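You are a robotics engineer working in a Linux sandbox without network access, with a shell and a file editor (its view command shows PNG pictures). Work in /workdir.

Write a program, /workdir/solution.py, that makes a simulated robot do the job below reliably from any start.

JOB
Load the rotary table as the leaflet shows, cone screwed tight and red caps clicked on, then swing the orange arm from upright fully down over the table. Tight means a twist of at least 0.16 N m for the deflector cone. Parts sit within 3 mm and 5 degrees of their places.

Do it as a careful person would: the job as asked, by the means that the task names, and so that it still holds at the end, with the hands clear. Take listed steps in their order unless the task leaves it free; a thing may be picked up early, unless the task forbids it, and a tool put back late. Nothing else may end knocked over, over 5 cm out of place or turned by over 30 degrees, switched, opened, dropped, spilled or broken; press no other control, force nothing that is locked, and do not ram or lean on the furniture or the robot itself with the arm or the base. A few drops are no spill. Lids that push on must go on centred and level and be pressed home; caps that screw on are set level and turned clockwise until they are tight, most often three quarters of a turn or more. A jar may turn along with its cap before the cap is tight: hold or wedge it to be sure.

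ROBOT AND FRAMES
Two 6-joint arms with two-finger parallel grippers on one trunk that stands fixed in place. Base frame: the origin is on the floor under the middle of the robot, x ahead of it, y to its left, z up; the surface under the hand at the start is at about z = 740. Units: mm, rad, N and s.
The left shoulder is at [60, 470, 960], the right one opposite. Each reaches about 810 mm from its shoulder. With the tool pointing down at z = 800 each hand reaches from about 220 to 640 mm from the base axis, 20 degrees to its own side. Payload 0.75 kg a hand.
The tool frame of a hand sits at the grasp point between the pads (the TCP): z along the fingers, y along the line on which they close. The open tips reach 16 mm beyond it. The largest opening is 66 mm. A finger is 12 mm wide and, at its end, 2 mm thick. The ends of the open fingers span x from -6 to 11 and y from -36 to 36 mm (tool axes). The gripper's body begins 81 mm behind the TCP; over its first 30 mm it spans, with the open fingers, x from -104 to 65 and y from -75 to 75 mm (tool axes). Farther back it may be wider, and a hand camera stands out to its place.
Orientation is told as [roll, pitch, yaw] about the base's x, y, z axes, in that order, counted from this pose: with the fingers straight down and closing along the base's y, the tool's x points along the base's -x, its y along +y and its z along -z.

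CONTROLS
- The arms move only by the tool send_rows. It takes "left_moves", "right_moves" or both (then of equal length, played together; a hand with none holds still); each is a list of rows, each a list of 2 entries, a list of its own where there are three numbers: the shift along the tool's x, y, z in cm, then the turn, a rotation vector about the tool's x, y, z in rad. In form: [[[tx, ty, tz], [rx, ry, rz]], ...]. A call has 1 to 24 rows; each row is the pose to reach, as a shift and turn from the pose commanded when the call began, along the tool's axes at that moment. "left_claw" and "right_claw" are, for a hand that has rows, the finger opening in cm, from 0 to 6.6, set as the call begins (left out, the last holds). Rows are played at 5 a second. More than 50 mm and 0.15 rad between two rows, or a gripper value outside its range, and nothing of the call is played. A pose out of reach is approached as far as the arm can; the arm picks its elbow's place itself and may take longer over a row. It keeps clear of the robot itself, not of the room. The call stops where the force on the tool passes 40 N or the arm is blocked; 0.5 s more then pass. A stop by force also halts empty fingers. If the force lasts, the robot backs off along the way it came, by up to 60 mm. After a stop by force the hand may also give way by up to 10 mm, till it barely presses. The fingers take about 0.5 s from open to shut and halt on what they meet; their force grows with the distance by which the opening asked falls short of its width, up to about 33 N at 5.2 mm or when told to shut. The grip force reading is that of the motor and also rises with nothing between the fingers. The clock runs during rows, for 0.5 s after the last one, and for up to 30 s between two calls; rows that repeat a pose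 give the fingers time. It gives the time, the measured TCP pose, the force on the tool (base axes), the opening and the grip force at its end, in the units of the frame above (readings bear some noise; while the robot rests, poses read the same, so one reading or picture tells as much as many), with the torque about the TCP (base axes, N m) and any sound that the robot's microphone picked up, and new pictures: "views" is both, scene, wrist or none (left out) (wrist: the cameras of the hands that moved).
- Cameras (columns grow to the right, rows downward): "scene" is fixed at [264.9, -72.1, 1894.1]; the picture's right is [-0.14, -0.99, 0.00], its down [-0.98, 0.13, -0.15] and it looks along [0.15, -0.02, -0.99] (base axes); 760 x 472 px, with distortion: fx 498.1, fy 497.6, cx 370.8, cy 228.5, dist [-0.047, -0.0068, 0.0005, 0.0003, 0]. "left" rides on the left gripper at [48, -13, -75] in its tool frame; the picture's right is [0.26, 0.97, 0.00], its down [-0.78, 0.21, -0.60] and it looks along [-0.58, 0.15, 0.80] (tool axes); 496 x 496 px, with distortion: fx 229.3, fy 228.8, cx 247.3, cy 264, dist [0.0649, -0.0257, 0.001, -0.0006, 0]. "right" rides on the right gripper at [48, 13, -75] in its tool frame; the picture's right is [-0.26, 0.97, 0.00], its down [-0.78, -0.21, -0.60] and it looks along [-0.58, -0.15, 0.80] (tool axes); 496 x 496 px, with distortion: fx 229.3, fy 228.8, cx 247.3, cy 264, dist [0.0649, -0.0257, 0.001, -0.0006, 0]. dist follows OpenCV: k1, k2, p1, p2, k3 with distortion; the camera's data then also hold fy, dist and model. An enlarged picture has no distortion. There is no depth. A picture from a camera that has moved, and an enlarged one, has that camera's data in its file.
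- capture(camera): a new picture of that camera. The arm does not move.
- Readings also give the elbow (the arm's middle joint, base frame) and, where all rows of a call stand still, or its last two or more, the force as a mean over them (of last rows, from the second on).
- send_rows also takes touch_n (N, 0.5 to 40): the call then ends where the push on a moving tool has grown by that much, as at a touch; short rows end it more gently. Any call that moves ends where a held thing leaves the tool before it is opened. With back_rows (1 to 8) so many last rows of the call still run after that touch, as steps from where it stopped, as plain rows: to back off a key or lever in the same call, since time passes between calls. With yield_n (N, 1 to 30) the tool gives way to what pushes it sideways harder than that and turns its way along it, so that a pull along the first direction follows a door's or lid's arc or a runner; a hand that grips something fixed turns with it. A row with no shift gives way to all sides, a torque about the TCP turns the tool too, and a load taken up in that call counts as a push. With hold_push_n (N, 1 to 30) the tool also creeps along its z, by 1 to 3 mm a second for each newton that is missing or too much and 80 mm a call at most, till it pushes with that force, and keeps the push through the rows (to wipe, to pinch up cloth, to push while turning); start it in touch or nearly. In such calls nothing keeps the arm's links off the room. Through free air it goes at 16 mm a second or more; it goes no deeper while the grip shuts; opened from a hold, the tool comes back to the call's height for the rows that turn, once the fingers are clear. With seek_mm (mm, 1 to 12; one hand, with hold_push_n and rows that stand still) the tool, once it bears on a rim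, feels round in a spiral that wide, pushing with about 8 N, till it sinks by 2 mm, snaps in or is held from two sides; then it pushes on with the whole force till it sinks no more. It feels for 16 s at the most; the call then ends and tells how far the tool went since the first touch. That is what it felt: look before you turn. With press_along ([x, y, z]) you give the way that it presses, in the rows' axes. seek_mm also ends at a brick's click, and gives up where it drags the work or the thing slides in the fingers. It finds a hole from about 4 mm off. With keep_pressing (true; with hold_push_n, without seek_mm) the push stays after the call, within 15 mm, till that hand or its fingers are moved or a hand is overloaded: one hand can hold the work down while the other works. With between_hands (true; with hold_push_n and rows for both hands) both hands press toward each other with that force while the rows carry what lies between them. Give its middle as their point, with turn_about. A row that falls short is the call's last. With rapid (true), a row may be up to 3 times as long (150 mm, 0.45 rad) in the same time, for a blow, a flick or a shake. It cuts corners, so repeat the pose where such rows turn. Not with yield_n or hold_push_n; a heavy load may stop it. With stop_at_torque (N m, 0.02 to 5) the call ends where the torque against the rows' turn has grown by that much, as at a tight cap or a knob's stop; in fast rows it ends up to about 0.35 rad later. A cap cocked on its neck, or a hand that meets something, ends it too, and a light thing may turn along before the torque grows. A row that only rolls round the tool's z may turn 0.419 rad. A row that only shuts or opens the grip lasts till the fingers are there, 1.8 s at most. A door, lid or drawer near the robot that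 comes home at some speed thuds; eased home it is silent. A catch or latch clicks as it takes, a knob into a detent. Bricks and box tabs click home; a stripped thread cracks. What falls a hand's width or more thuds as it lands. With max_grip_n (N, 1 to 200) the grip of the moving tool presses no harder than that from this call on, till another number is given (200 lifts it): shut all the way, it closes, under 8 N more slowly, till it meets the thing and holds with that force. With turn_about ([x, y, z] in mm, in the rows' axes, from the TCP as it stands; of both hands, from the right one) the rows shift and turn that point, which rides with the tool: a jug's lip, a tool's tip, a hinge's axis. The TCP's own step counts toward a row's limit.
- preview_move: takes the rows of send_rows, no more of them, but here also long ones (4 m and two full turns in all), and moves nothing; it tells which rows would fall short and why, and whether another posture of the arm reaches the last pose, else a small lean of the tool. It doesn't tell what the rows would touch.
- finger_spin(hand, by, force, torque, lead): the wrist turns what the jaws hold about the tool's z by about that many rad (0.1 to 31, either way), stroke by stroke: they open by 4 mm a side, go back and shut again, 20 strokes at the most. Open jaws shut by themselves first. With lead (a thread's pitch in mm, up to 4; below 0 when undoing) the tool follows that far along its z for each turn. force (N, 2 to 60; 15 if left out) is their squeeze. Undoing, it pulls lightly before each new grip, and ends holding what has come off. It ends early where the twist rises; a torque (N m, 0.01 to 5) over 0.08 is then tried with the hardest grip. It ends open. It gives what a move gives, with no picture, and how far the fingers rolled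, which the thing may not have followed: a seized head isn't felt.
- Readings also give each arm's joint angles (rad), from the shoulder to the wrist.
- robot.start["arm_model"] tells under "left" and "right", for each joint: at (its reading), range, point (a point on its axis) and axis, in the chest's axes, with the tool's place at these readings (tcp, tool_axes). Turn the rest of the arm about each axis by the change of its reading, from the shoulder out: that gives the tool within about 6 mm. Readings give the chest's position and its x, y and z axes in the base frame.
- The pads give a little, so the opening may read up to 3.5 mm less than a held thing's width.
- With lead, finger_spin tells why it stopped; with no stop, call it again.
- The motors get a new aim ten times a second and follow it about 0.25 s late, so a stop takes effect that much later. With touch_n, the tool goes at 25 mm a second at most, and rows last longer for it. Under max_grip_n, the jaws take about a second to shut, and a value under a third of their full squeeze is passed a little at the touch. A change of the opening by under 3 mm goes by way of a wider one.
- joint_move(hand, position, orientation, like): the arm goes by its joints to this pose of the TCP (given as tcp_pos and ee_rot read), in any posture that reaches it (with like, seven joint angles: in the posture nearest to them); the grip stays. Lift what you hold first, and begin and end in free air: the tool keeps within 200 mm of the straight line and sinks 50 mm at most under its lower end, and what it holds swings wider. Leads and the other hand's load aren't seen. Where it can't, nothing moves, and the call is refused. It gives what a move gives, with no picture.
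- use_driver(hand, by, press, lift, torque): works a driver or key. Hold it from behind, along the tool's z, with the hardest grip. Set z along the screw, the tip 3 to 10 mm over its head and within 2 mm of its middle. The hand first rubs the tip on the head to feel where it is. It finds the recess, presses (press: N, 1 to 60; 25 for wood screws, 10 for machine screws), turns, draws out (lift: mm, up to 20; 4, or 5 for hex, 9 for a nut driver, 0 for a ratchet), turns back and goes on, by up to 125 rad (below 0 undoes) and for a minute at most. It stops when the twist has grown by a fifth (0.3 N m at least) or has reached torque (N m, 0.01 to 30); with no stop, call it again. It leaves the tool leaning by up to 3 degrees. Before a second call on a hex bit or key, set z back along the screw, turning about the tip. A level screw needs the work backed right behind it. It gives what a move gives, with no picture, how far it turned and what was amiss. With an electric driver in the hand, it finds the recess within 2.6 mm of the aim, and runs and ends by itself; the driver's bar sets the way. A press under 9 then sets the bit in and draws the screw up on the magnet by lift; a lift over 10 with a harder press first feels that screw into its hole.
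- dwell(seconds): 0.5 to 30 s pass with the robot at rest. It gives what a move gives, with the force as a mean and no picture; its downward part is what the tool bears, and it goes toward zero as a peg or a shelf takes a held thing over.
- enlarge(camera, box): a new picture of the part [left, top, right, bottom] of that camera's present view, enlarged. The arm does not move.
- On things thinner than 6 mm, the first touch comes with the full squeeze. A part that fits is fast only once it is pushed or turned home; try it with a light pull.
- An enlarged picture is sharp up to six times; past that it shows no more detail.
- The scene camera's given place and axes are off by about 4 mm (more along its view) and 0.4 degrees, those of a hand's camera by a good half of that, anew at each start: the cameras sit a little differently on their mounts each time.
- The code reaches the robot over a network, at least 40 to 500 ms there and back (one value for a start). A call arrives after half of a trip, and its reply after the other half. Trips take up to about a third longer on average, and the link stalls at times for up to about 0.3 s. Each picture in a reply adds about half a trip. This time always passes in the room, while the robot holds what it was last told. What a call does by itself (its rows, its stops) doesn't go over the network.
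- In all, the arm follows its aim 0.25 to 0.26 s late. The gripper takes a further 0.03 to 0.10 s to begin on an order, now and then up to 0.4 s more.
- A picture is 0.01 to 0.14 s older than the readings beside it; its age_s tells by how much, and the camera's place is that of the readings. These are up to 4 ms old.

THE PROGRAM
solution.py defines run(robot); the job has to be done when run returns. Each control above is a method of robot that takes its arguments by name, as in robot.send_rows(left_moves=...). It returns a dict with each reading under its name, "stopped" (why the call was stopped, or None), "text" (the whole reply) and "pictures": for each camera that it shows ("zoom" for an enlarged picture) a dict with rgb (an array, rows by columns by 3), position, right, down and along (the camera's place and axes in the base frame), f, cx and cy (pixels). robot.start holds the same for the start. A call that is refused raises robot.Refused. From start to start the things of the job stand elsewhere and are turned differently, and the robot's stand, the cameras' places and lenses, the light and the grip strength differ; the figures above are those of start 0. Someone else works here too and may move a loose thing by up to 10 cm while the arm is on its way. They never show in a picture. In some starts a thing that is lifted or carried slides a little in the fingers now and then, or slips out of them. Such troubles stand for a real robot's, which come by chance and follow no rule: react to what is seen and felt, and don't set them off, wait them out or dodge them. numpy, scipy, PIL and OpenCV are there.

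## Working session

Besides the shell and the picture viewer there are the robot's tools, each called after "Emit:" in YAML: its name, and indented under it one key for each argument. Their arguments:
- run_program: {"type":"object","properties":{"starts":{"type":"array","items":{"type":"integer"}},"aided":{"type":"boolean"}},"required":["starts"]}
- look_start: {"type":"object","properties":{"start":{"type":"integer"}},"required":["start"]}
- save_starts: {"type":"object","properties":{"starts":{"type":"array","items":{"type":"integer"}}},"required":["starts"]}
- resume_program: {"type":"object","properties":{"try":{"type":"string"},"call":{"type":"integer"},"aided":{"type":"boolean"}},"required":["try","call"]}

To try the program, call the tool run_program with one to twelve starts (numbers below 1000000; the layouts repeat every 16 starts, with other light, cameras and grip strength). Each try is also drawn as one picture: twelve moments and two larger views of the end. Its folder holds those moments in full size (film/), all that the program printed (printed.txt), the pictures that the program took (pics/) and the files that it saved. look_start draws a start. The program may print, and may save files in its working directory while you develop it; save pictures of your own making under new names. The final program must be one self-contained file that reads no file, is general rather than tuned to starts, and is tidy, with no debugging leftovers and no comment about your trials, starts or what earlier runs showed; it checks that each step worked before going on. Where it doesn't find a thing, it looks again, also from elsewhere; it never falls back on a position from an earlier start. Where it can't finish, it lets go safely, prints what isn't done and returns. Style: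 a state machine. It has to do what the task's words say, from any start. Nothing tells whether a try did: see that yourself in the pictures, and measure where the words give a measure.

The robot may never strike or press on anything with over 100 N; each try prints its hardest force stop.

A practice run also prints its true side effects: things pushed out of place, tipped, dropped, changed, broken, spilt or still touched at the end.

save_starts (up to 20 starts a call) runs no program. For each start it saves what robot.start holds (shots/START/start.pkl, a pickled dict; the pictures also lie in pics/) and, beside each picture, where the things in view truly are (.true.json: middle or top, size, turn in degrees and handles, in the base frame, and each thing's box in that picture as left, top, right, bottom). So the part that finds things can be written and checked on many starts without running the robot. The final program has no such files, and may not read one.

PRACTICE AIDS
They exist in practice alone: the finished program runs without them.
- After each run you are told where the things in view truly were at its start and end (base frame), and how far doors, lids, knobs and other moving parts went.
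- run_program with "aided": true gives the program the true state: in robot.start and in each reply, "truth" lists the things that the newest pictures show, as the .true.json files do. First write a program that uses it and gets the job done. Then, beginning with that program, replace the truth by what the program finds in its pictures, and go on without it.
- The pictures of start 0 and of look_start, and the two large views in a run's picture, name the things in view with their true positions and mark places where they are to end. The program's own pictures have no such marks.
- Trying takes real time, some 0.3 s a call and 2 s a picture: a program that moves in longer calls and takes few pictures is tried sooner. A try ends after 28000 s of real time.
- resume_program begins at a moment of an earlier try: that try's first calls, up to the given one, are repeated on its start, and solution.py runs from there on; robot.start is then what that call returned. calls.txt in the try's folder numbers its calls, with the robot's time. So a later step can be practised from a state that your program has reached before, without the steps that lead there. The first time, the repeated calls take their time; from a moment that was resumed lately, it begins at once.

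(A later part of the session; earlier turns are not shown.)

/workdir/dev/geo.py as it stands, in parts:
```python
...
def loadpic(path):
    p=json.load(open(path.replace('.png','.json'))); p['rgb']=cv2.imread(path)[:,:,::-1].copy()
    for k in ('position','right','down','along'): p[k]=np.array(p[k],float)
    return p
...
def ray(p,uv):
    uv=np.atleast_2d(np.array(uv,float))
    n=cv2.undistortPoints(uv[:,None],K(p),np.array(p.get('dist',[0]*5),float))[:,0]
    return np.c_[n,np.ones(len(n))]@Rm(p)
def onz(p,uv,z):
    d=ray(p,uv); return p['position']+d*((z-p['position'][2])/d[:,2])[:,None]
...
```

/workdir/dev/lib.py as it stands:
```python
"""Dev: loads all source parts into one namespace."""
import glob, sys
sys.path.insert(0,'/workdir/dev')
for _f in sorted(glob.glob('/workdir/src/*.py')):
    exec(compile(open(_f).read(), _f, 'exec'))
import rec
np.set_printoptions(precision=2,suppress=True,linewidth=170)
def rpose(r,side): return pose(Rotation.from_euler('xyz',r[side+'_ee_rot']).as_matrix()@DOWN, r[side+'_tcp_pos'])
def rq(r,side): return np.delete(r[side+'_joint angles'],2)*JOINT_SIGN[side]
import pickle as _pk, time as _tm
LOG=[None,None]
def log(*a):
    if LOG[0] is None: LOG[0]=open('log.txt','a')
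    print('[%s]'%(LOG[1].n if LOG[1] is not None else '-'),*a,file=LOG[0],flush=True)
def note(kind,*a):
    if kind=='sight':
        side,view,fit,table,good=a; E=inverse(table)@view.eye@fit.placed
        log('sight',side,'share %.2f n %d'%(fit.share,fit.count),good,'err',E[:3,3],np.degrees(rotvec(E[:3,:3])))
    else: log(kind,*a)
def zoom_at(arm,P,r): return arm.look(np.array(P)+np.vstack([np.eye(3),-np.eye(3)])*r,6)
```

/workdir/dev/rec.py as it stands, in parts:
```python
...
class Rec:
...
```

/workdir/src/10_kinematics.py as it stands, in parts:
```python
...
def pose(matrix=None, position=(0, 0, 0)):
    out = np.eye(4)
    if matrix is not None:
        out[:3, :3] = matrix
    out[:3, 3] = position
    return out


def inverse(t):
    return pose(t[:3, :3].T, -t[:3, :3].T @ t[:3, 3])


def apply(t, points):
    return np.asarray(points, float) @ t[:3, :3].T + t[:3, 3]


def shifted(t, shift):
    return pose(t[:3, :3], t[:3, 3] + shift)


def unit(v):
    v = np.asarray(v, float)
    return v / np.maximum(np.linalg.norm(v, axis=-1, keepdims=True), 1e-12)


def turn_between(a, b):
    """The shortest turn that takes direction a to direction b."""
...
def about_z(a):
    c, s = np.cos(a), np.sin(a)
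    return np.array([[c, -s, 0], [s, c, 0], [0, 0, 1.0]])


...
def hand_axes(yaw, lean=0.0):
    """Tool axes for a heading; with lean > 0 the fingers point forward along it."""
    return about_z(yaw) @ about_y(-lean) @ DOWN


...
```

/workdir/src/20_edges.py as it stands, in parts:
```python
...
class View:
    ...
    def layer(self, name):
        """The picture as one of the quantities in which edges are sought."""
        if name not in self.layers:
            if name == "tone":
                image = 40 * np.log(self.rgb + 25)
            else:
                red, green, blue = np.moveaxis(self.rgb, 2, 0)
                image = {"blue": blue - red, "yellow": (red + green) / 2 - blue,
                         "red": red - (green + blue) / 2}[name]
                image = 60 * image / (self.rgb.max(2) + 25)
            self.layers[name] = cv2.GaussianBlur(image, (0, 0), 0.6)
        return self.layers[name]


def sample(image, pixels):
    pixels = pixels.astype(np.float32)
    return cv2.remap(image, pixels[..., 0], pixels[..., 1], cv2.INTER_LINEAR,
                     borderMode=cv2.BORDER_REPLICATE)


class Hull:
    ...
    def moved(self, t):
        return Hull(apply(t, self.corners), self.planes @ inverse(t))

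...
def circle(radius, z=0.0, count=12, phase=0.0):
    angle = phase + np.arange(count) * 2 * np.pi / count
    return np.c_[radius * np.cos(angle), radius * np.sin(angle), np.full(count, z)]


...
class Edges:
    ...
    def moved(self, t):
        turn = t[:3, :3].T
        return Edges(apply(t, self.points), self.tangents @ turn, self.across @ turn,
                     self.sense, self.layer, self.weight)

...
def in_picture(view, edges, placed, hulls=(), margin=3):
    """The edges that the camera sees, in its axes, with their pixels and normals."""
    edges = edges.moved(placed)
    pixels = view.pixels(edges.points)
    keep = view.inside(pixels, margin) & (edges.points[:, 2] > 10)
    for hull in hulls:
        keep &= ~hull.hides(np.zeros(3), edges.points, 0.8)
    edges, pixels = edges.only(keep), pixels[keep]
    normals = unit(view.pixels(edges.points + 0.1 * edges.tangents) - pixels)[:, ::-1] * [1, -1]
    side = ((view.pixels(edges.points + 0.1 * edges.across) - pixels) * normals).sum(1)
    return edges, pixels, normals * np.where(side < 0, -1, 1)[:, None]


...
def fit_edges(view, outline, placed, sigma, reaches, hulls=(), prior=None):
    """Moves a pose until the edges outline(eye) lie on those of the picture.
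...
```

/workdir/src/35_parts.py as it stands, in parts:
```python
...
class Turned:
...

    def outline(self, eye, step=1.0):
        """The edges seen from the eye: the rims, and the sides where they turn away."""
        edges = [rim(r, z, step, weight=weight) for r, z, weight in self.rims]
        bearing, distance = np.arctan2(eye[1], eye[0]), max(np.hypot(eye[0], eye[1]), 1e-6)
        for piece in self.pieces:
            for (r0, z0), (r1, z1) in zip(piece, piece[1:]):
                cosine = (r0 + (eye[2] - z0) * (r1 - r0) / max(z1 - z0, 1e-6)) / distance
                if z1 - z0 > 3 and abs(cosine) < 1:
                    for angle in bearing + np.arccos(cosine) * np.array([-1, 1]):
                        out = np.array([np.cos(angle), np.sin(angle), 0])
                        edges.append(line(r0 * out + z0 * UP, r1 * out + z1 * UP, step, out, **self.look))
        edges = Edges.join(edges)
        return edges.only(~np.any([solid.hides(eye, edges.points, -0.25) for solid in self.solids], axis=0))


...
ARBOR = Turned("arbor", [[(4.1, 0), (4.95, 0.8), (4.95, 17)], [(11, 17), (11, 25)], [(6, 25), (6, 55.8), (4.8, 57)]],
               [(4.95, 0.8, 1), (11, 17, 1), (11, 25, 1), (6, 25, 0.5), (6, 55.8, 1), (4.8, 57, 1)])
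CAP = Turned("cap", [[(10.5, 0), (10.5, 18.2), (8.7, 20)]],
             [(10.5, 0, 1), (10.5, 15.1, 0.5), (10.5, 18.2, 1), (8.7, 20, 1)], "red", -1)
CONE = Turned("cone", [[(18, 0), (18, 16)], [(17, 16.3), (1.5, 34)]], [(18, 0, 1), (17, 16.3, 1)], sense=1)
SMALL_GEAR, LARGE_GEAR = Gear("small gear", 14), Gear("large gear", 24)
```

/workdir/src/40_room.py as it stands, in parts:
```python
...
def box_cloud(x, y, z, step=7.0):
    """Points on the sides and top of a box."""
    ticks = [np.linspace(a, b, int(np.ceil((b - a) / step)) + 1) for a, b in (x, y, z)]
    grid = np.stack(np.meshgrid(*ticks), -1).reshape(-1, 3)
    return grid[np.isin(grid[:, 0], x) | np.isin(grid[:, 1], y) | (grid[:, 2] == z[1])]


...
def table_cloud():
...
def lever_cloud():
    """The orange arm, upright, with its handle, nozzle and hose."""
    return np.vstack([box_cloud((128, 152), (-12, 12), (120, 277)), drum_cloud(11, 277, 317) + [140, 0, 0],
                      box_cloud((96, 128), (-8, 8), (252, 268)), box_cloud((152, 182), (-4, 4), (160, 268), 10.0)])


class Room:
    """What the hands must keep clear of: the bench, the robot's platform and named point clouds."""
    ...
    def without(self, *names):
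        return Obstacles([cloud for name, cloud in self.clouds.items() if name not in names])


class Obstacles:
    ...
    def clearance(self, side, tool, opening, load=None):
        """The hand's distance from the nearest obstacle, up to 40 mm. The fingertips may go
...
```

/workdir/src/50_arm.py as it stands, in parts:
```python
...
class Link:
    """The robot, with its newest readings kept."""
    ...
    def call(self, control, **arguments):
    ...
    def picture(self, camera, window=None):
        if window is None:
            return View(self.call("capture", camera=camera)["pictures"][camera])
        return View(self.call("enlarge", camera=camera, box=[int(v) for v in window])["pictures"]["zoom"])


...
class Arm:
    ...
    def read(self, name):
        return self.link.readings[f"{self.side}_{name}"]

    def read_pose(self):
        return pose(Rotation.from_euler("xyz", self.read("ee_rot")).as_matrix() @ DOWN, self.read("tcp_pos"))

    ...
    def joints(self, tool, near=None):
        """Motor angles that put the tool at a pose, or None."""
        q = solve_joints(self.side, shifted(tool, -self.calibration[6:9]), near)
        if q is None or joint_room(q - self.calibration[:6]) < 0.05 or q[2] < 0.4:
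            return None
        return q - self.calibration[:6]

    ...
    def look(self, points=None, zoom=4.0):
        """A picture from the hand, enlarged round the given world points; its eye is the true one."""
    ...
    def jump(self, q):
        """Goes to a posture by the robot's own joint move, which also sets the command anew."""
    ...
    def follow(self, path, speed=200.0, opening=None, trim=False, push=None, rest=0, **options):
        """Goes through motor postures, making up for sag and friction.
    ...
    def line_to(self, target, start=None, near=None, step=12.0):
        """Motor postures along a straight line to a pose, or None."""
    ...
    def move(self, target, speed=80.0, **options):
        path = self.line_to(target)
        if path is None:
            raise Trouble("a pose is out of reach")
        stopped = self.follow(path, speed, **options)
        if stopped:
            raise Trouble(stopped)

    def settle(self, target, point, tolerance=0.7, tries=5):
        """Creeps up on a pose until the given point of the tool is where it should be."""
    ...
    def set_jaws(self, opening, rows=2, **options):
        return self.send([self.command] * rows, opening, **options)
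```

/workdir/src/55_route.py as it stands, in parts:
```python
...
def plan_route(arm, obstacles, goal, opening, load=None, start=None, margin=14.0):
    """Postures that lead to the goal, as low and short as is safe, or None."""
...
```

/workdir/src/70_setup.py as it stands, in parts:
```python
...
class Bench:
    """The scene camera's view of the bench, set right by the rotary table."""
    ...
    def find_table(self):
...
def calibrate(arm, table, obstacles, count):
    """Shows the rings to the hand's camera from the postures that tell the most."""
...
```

View /workdir/view/a.png

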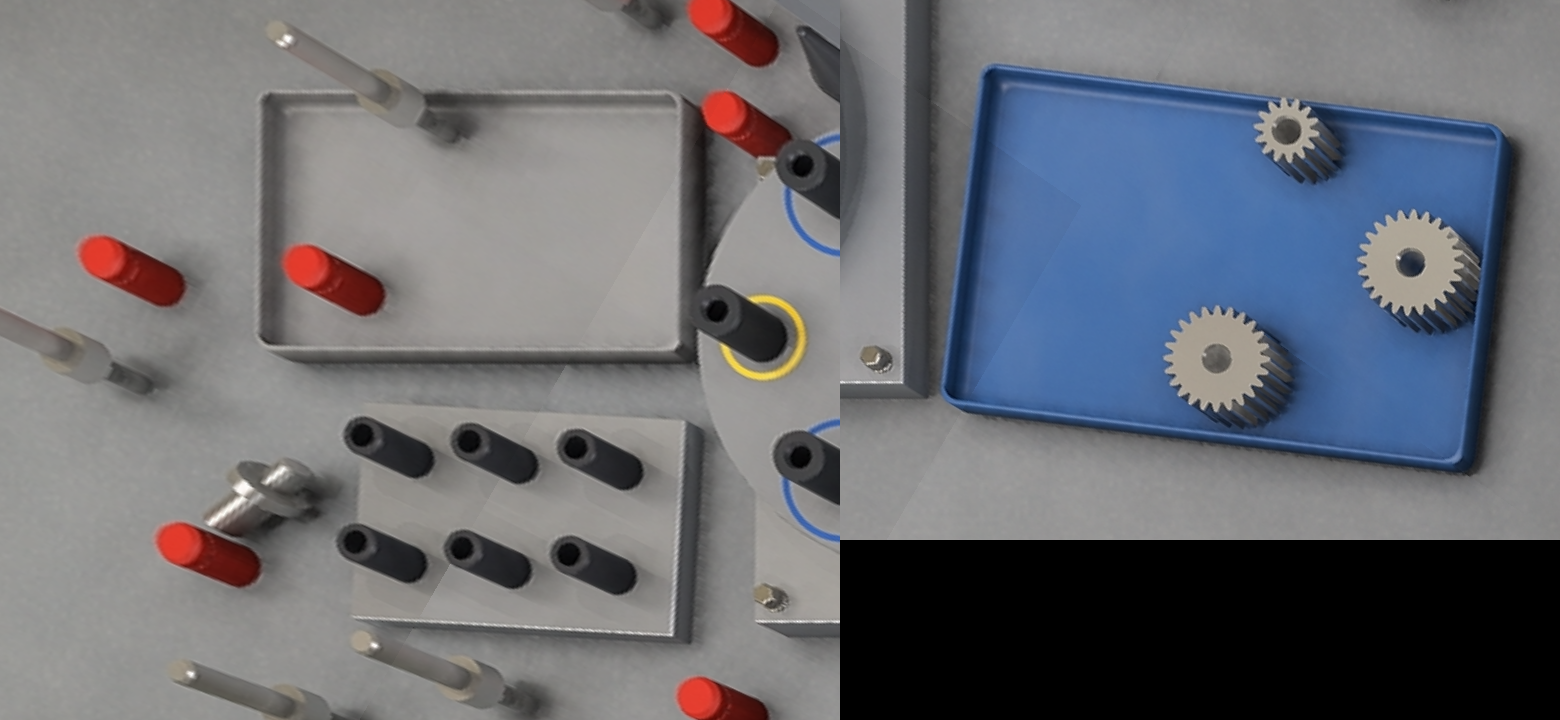

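View /workdir/view/b.png

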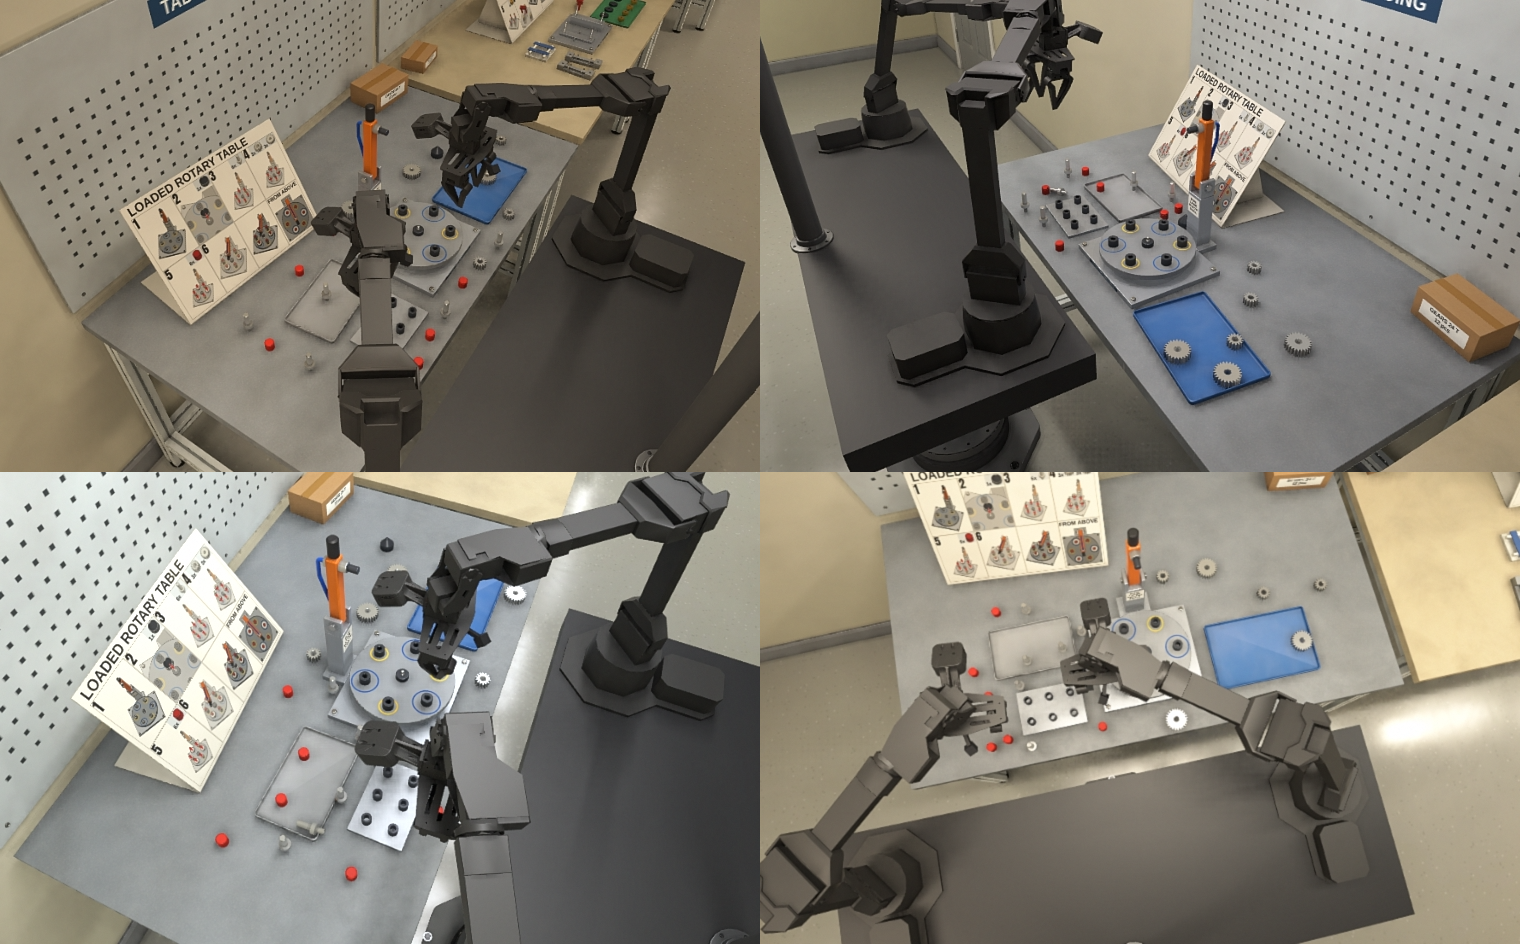

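```bash
cd /workdir && cat > dev/t7.py <<'E'
import sys; sys.path.insert(0,'/workdir/dev')
import geo,numpy as np
for s,b,t in ((15,[(201,320),(283,160)],[(72,222),(195,56)]),(1,[(191,323),(316,219)],[(121,208),(272,118)]),(4,[(388,162),(462,226)],[(438,65),(523,117)])):
    p=geo.loadpic(f'shots/{s}/pics/000_scene.png'); B=geo.onz(p,b,740); u=B[1]-B[0]; print(s,B.round(),np.linalg.norm(u)); u/=np.linalg.norm(u)
    for k in (0,1):
        d=geo.ray(p,t[k])[0]; X=p['position']+d*((B[k]-p['position'])@u)/(d@u); r=X-B[k]; print('   back',np.hypot(*r[:2]).round(),'up',r[2].round())
E
python3 dev/t7.py
python3 - <<'E'
s=open('/workdir/src/20_edges.py').read()
s=s.replace('''    normals = unit(view.pixels(edges.points + 0.1 * edges.tangents) - pixels)[:, ::-1] * [1, -1]
''','''    tangents = view.pixels(edges.points + 0.1 * edges.tangents) - pixels
    stretch = 10 * np.linalg.norm(tangents, axis=1) * edges.points[:, 2] / view.focal[0]
    edges.weight = edges.weight * np.minimum(stretch + 0.05, 1)
    normals = unit(tangents)[:, ::-1] * [1, -1]
''')
s=s.replace('''def sample(image, pixels):''','''    def slants(self, shrink):
        """The direction of the edge at each pixel of the shrunk picture, as cosine and sine of twice its angle."""
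        if shrink not in self.layers:
            image = cv2.resize(self.layer("tone"), None, fx=1 / shrink, fy=1 / shrink, interpolation=cv2.INTER_AREA)
            x, y = (cv2.Sobel(image, cv2.CV_32F, *order) / 8 for order in ((1, 0), (0, 1)))
            xx, yy, xy = (x * x).mean(2), (y * y).mean(2), (x * y).mean(2)
            total = xx + yy + 0.3 + 3 * np.median(xx + yy)
            self.layers[shrink] = cv2.GaussianBlur(np.dstack([xx - yy, 2 * xy]) / total[..., None], (0, 0), 0.6)
        return self.layers[shrink]


def sample(image, pixels):''').replace('''        return self.layers[name]


    def slants''','''        return self.layers[name]

    def slants''')
s+='''

def slide(view, outline, start, span, grain, hulls=(), count=1):
    """Slides a thing, level, up to span from a world pose; its best places as (score, pose).

    grain is the size in mm of the finest detail that is heeded.
    """
    placed = inverse(view.eye) @ start
    edges, pixels, normals = in_picture(view, outline(inverse(placed)[:3, 3]), placed, hulls, -150)
    if len(pixels) < 12:
        return []
    anchor = edges.points.mean(0)
    shrink = max(1, int(round(grain * view.focal[0] / anchor[2])))
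    slants = view.slants(shrink)
    level = np.array([view.pixels(anchor + axis) for axis in view.eye[:2, :3]]) - view.pixels(anchor)
    reach = np.minimum(np.ceil(span * np.abs(level).sum(0) / shrink), 400).astype(int) + 1
    cells = np.round((pixels + 0.5) / shrink - 0.5).astype(int)
    low, size = cells.min(0), np.ptp(cells, axis=0) + 1
    kernel = np.zeros((size[1], size[0], 2), np.float32)
    doubled = np.c_[normals[:, 0] ** 2 - normals[:, 1] ** 2, 2 * normals[:, 0] * normals[:, 1]]
    np.add.at(kernel, tuple((cells - low).T[::-1]), doubled * (edges.weight / edges.weight.sum())[:, None])
    window = cv2.warpAffine(slants, np.c_[np.eye(2), reach - low], (size + 2 * reach).tolist(), flags=cv2.INTER_NEAREST)
    score = cv2.matchTemplate(window, kernel, cv2.TM_CCORR)
    rows, columns = np.nonzero((score >= cv2.dilate(score, np.ones((5, 5)))) & (score > 0.05))
    shifts = (np.c_[columns, rows] - reach) * shrink @ np.linalg.inv(level)
    values = score[rows, columns] * (np.abs(shifts).max(1, initial=0) <= span)
    return [(values[k], shifted(start, np.r_[shifts[k], 0])) for k in np.argsort(-values)[:count] if values[k] > 0]
'''
open('/workdir/src/20_edges.py','w').write(s)
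E
cat > src/60_grasps.py <<'E'
# ---------------------------------------------------------------- choosing grasps

PINCH = np.array([2.5, 0.0, 12.0])  # the spot between the fingertips that holds a part, in the tool frame


class Grip:
    """A way to hold a part: pinched at a height on its axis, the tool leaning against that axis."""

    def __init__(self, shape, height, lean, pinch=PINCH):
        self.shape, self.height, self.lean = shape, height, lean
        axes = hand_axes(0.0, lean).T
        self.held = pose(axes, pinch - height * axes[:, 2])
        self.width = 2 * shape.radius_at(height)
        self.opening = min(self.width + 14, FULL_OPENING)


def tool_for(placed, held, spin):
    """The tool pose that has a held part at a place, spun about the part's axis."""
    return placed @ pose(about_z(spin)) @ inverse(held)
E
python3 - <<'E'
s=open('/workdir/src/35_parts.py').read()
s=s.replace('''    def outline(self, eye, step=1.0):
        """The edges seen''','''    def radius_at(self, height):
        return np.interp(height, self.profile[:, 1], self.profile[:, 0])

    def outline(self, eye, step=1.0):
        """The edges seen''')
open('/workdir/src/35_parts.py','w').write(s)
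E
cat > dev/t8.py <<'E'
from t3 import *
import time
for v,sh,P in ((a0,ARBOR,[327,-16]),(a1,ARBOR,[327,-16]),(cap,CAP,[532,-16]),(c0,CONE,[762,-333]),(s0,SMALL_GEAR,[348,-510]),(l1,LARGE_GEAR,[344,-355])):
    t=time.time()
    r=sorted([x for ph in sh.phases for x in slide(v,sh.outline,pose(about_z(ph),[P[0]+6,P[1]-5,742]),12,0.7,count=2)],key=lambda x:-x[0])
    print(sh.name,[(round(float(a),2),T[:2,3].round(1)) for a,T in r[:3]],time.time()-t)
E
python3 dev/t8.py
```

```text
15 [[ 724.   53.  740.]
 [ 769. -366.  740.]] 421.01510084963667
   back 143.0 up 279.0
   back 150.0 up 266.0
1 [[ 760.  165.  740.]
 [ 723. -256.  740.]] 422.65422610902
   back 127.0 up 282.0
   back 118.0 up 267.0
4 [[ 710.   91.  740.]
 [ 695. -290.  740.]] 380.7312253748169
   back 157.0 up 270.0
   back 149.0 up 266.0
arbor [(0.56, array([327.3, -16.1])), (0.17, array([321.4, -27.1]))] 0.036885976791381836
arbor [(0.41, array([327.8, -16.5])), (0.17, array([322.4, -27.5]))] 0.01963353157043457
cap [(0.79, array([532.4, -15.8])), (0.16, array([547.8, -30.7]))] 0.014827966690063477
cone [(0.65, array([ 761.2, -332.7]))] 0.014685869216918945
small gear [(0.57, array([ 348.1, -509.8])), (0.42, array([ 348.1, -509.8])), (0.42, array([ 348.3, -509.1]))] 0.02162623405456543
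large gear [(0.34, array([ 343.4, -353.8])), (0.31, array([ 343.3, -355.7])), (0.3, array([ 343.4, -353.8]))] 0.024170875549316406
```

```bash
cd /workdir && cat > dev/exp.py <<'E'
import sys; sys.path.insert(0,'/workdir/dev')
from lib import *
import pickle,time,os
class X: pass
def draw(v,shape,placed,hulls=(),name=None):
    im=np.ascontiguousarray(v.rgb.astype(np.uint8)[:,:,::-1])
    e,px,n=in_picture(v,shape.outline(inverse(placed)[:3,3]),placed,hulls)
    for p in px: cv2.circle(im,(int(p[0]*16),int(p[1]*16)),10,(0,255,0),-1,cv2.LINE_AA,4)
    if name: cv2.imwrite('o_%03d_%s.png'%(LOG[1].n,name),im)
    return im
def tilt(T): return np.degrees(T[:2,2])
def locate(a,shape,T,span=12,sigma=(4,4,1.5,.02,.02,.2),name='loc'):
    v=a.look(apply(T,shape.hull.corners)[:,None].repeat(4,1).reshape(-1,3)+np.tile(circle(span,0,4),(len(shape.hull.corners),1)),5)
    c=sorted([x for ph in shape.phases for x in slide(v,shape.outline,T@pose(about_z(ph)),span,0.8,v.fingers)],key=lambda x:-x[0])
    s=v.focal[0]/np.linalg.norm(T[:3,3]-v.eye[:3,3])
    f=fit_edges(v,shape.outline,inverse(v.eye)@c[0][1],sigma,(1.6*s,1.1*s,.7*s,4,3,2),v.fingers)
    draw(v,shape,f.placed,v.fingers,name); W=v.eye@f.placed
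    log(name,shape.name,'score %.2f share %.2f'%(c[0][0],f.share),W[:3,3],'moved',W[:3,3]-T[:3,3],'tilt',tilt(W))
    return W,v
def best_spin(a,ob,T,g,rise=50,openings=None):
    best=None
    for sp in np.arange(24)*np.pi/12:
        tool=tool_for(T,g.held,sp); q=a.joints(tool); q2=a.joints(shifted(tool,rise*UP))
        if q is None or q2 is None or q[4]<.25: continue
        c=min(ob.clearance(a.side,shifted(tool,h*UP),g.opening) for h in (0,15,rise))
        cost=-min(c,10)+abs(q[3])*2+abs(q[5])*.5+ (100 if c<1 else 0)
        if best is None or cost<best[0]: best=cost,sp,c
    return best
def go(W,a,tool,opening,load=None,skip=()):
    p=plan_route(a,W.room.without(*skip),a.joints(tool),opening,load)
    s=a.follow(p,200,opening if load is None else None,rest=1)
    if s: log('STOP',s)
def upright(T): return pose(turn_between(T[:3,2],UP)@T[:3,:3],T[:3,3])
def pick(W,a,name,g,rise=50):
    shape,T=W.parts[name]; ob=W.room.without(name); cost,sp,c=best_spin(a,ob,T,g,rise); log('pick',name,'spin',sp,'clear',c)
    tool=tool_for(T,g.held,sp); go(W,a,shifted(tool,rise*UP),g.opening)
    T2,v=locate(a,shape,T); T=pose(T[:3,:3],T2[:3,3]); tool=tool_for(T,g.held,sp)
    a.follow(a.line_to(shifted(tool,rise*.8*UP))+a.line_to(tool,shifted(tool,rise*.8*UP)),70,trim=True,rest=1)
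    log('at',a.tool()[:3,3]-tool[:3,3],a.settle(tool,PINCH,1.2,2))
    a.set_jaws(0,3); log('grip',a.width,a.read('grip_force'),'tool moved',a.tool()[:3,3]-tool[:3,3]); held=inverse(a.tool())@T2
    a.move(shifted(a.tool(),rise*UP),80,rest=1); del W.room.clouds[name]
    return inhand(a,shape,held)
def inhand(a,shape,held):
    T,v=locate(a,shape,a.tool()@held,5,(3,3,3,.1,.1,.2),'hand'); h=inverse(v.tool)@T
    d=inverse(held)@h; log('  held',h[:3,3],'change',h[:3,3]-held[:3,3],np.degrees(h[:3,2]-held[:3,2]),'w',a.width,'F',a.read('force'))
    return h
def canon(held):
    z=held[:3,2]; y=unit(np.array([0,1.,0])-z*z[1]); return pose(np.c_[np.cross(y,z),y,z],held[:3,3])
def insert(W,a,g,held,T,entry,force,rise=None,speed=30):
    shape=g.shape; g2=X(); g2.held=canon(held); g2.opening=g.opening; rise=rise or entry+22
    cost,sp,c=best_spin(a,W.room.without(),T,g2,rise); log('place spin',sp,'clear',c)
    tool=tool_for(T,g2.held,sp); go(W,a,shifted(tool,rise*UP),g.width,shape.hull.moved(held))
    held=inhand(a,shape,held); h=canon(held); tool=tool_for(T,h,sp); foot=h[:3,3]
    def state(s):
        P=a.tool()@h; log('  ',s,P[:3,3]-T[:3,3],'tilt',tilt(P),'F',a.read('force'),'w',a.width,'lag',(a.command[:3,3]-a.read_pose()[:3,3]),a.link.readings['text'][:0])
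    top=shifted(tool,(entry+3)*UP); a.move(top,40,trim=True,rest=1); state('above'); a.settle(top,foot); state('settled')
    s=a.follow(a.line_to(tool,top,step=4),speed,trim=True,rest=1); state('down %s'%s)
    for f in force:
        s=a.follow([a.joints(tool)],speed,push=(-f*UP,T[:3,3]),rest=1); state('push %s %s'%(f,s)); log(a.link.readings['text'][-200:])
    return held
def release(W,a,g,name,T,rise=50):
    a.follow([a.q],30,rest=0); a.set_jaws(g.opening,3); a.move(shifted(a.tool(),rise*UP),70,rest=1)
    T2,v=locate(a,g.shape,T,8,(3,3,3,.05,.05,.2),'left'); W.parts[name]=g.shape,upright(T2); W.room.clouds[name]=apply(T2,g.shape.cloud)
def setup(robot,parts):
    W=X(); W.link=Link(robot); W.arms={s:Arm(W.link,s) for s in ('left','right')}
    for a in W.arms.values(): a.jump(PARK[a.side])
    b=Bench(W.link); b.find_table(); W.table=b.table; log('table',b.table[:3,3])
    room=W.room=Room(); room.clouds['table']=apply(b.table,table_cloud()); room.clouds['lever']=apply(b.table,lever_cloud())
    room.clouds['all']=box_cloud((260,760),(-860,320),(800,800),30.)
    calibrate(W.arms['right'],b.table,room.without(),6); del room.clouds['all']
    W.parts={k:(s,pose(None,[x,y,740])) for k,(s,x,y) in parts.items()}
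    for k,(s,T) in W.parts.items(): room.clouds[k]=apply(T,s.cloud)
    return W
def save(W):
    pickle.dump(dict(table=W.table,clouds=W.room.clouds,parts={k:(s.name,T) for k,(s,T) in W.parts.items()},arms={s:(a.calibration,a.command,a.heading,a.opening) for s,a in W.arms.items()}),open('state_%d.pkl'%LOG[1].n,'wb')); log('saved')
def load(robot,path,startdir='/workdir/shots/0/start.pkl'):
    d=pickle.load(open(path,'rb')); W=X(); W.link=Link(robot); W.link.readings['pictures']=pickle.load(open(startdir,'rb'))['pictures']; W.arms={s:Arm(W.link,s) for s in ('left','right')}
    for s,a in W.arms.items(): a.calibration,a.command,a.heading,a.opening=d['arms'][s]
    S={s.name:s for s in (ARBOR,CAP,CONE,SMALL_GEAR,LARGE_GEAR)}
    W.table=d['table']; W.room=Room(); W.room.clouds=d['clouds']; W.parts={k:(S[n],T) for k,(n,T) in d['parts'].items()}
    return W
E
cat > solution.py <<'E'
import sys; sys.path.insert(0,'/workdir/dev')
from exp import *
def run(robot):
    robot=rec.Rec(robot); LOG[1]=robot
    W=setup(robot,dict(cone=(CONE,762,-334),a1=(ARBOR,339,-179),a2=(ARBOR,327,-16),a3=(ARBOR,466,-30),a4=(ARBOR,354,46),L=(LARGE_GEAR,344,-355),S=(SMALL_GEAR,364,-233),c1=(CAP,344,-102),S2=(SMALL_GEAR,348,-510),L2=(LARGE_GEAR,723,-252)))
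    a=W.arms['right']; save(W); at=lambda k,z: W.table@pose(None,SOCKETS[k]+z*UP)
    for name,k,lean in (('a1',3,0.),('a2',2,.45)):
        g=Grip(ARBOR,40,lean); h=pick(W,a,name,g); insert(W,a,g,h,at(k,1),17,[5]); release(W,a,g,name,at(k,1)); save(W)
    for name,k,lean,sh in (('S',3,0.,SMALL_GEAR),('L',2,.4,LARGE_GEAR)):
        g=Grip(sh,9,lean); h=pick(W,a,name,g); insert(W,a,g,h,at(k,26),32,[5]); release(W,a,g,name,at(k,26)); save(W)
    g=Grip(CAP,11,0.); h=pick(W,a,'c1',g); insert(W,a,g,h,at(3,43),15,[5,10,20]); release(W,a,g,'c1',at(3,43)); save(W)
    g=Grip(CONE,10,.7); h=pick(W,a,'cone',g,35); T=pose(None,[345,-420,740]); insert(W,a,g,h,T,2,[2],35); release(W,a,g,'cone',T); save(W)
    g=Grip(CONE,9,0.,np.array([0,0,12.])); h=pick(W,a,'cone',g); T=W.table@pose(None,[0,0,14]); insert(W,a,g,h,T,8,[4]); save(W)
    for i in range(3):
        z=a.tool()[2,3]; r=W.link.call('finger_spin',hand='right',by=6.3,force=15,torque=0.25,lead=1.25); log(r['text'],'dz',a.tool()[2,3]-z,a.q)
        if r['stopped'] or 'twist' in r['text']: break
    a.command=a.read_pose(); release(W,a,g,'cone',W.table@pose(None,[0,0,12])); save(W)
E
```

```text
(no output)
```

Emit:
run_program:
  starts: [0]

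```text
start 0: the program ran to its end; ended at 318 s after 152 calls; force stops 0; side effects: none; picture: runs/009_start0/film.png
truly, at the start (base frame, mm): arbor middle [354.0, 44.0, 768.0], turned -14.0 degrees; large gear middle [695.0, -500.0, 748.0], turned -118.0 degrees; arbor middle [328.0, -18.0, 768.0], turned 71.0 degrees; small gear middle [385.0, -637.0, 748.0], turned -23.0 degrees; arbor middle [339.0, -181.0, 768.0], turned 46.0 degrees; large gear middle [722.0, -254.0, 748.0], turned -57.0 degrees; arbor middle [576.0, 112.0, 772.0], turned 161.0 degrees; small gear middle [346.0, -510.0, 748.0], turned -12.0 degrees; arbor middle [466.0, -32.0, 768.0], turned -35.0 degrees; large gear middle [342.0, -357.0, 748.0], turned -127.0 degrees; arbor middle [361.0, 147.0, 750.0], turned 39.0 degrees; small gear middle [363.0, -235.0, 748.0], turned -128.0 degrees; mask cap middle [434.0, 243.0, 750.0], turned 149.0 degrees; mask cap middle [519.0, 161.0, 750.0], turned 11.0 degrees; mask cap middle [532.0, -19.0, 750.0], turned -173.0 degrees; mask cap middle [658.0, -97.0, 750.0], turned 24.0 degrees
truly, at the end (base frame, mm): arbor middle [354.0, 44.0, 768.0], turned -14.0 degrees; large gear middle [695.0, -500.0, 748.0], turned -118.0 degrees; arbor middle [437.0, -131.0, 817.0], turned 57.0 degrees; small gear middle [385.0, -637.0, 748.0], turned -23.0 degrees; arbor middle [437.0, -209.0, 817.0], turned 33.0 degrees; large gear middle [722.0, -254.0, 748.0], turned -57.0 degrees; arbor middle [576.0, 112.0, 772.0], turned 161.0 degrees; small gear middle [346.0, -510.0, 748.0], turned -12.0 degrees; arbor middle [466.0, -32.0, 768.0], turned -35.0 degrees; large gear middle [437.0, -131.0, 822.0], turned 98.0 degrees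; arbor middle [361.0, 147.0, 750.0], turned 39.0 degrees; small gear middle [437.0, -209.0, 822.0], turned 84.0 degrees; mask cap middle [434.0, 243.0, 750.0], turned 149.0 degrees; mask cap middle [519.0, 161.0, 750.0], turned 11.0 degrees; mask cap middle [532.0, -19.0, 750.0], turned -173.0 degrees; mask cap middle [658.0, -97.0, 750.0], turned 24.0 degrees
```

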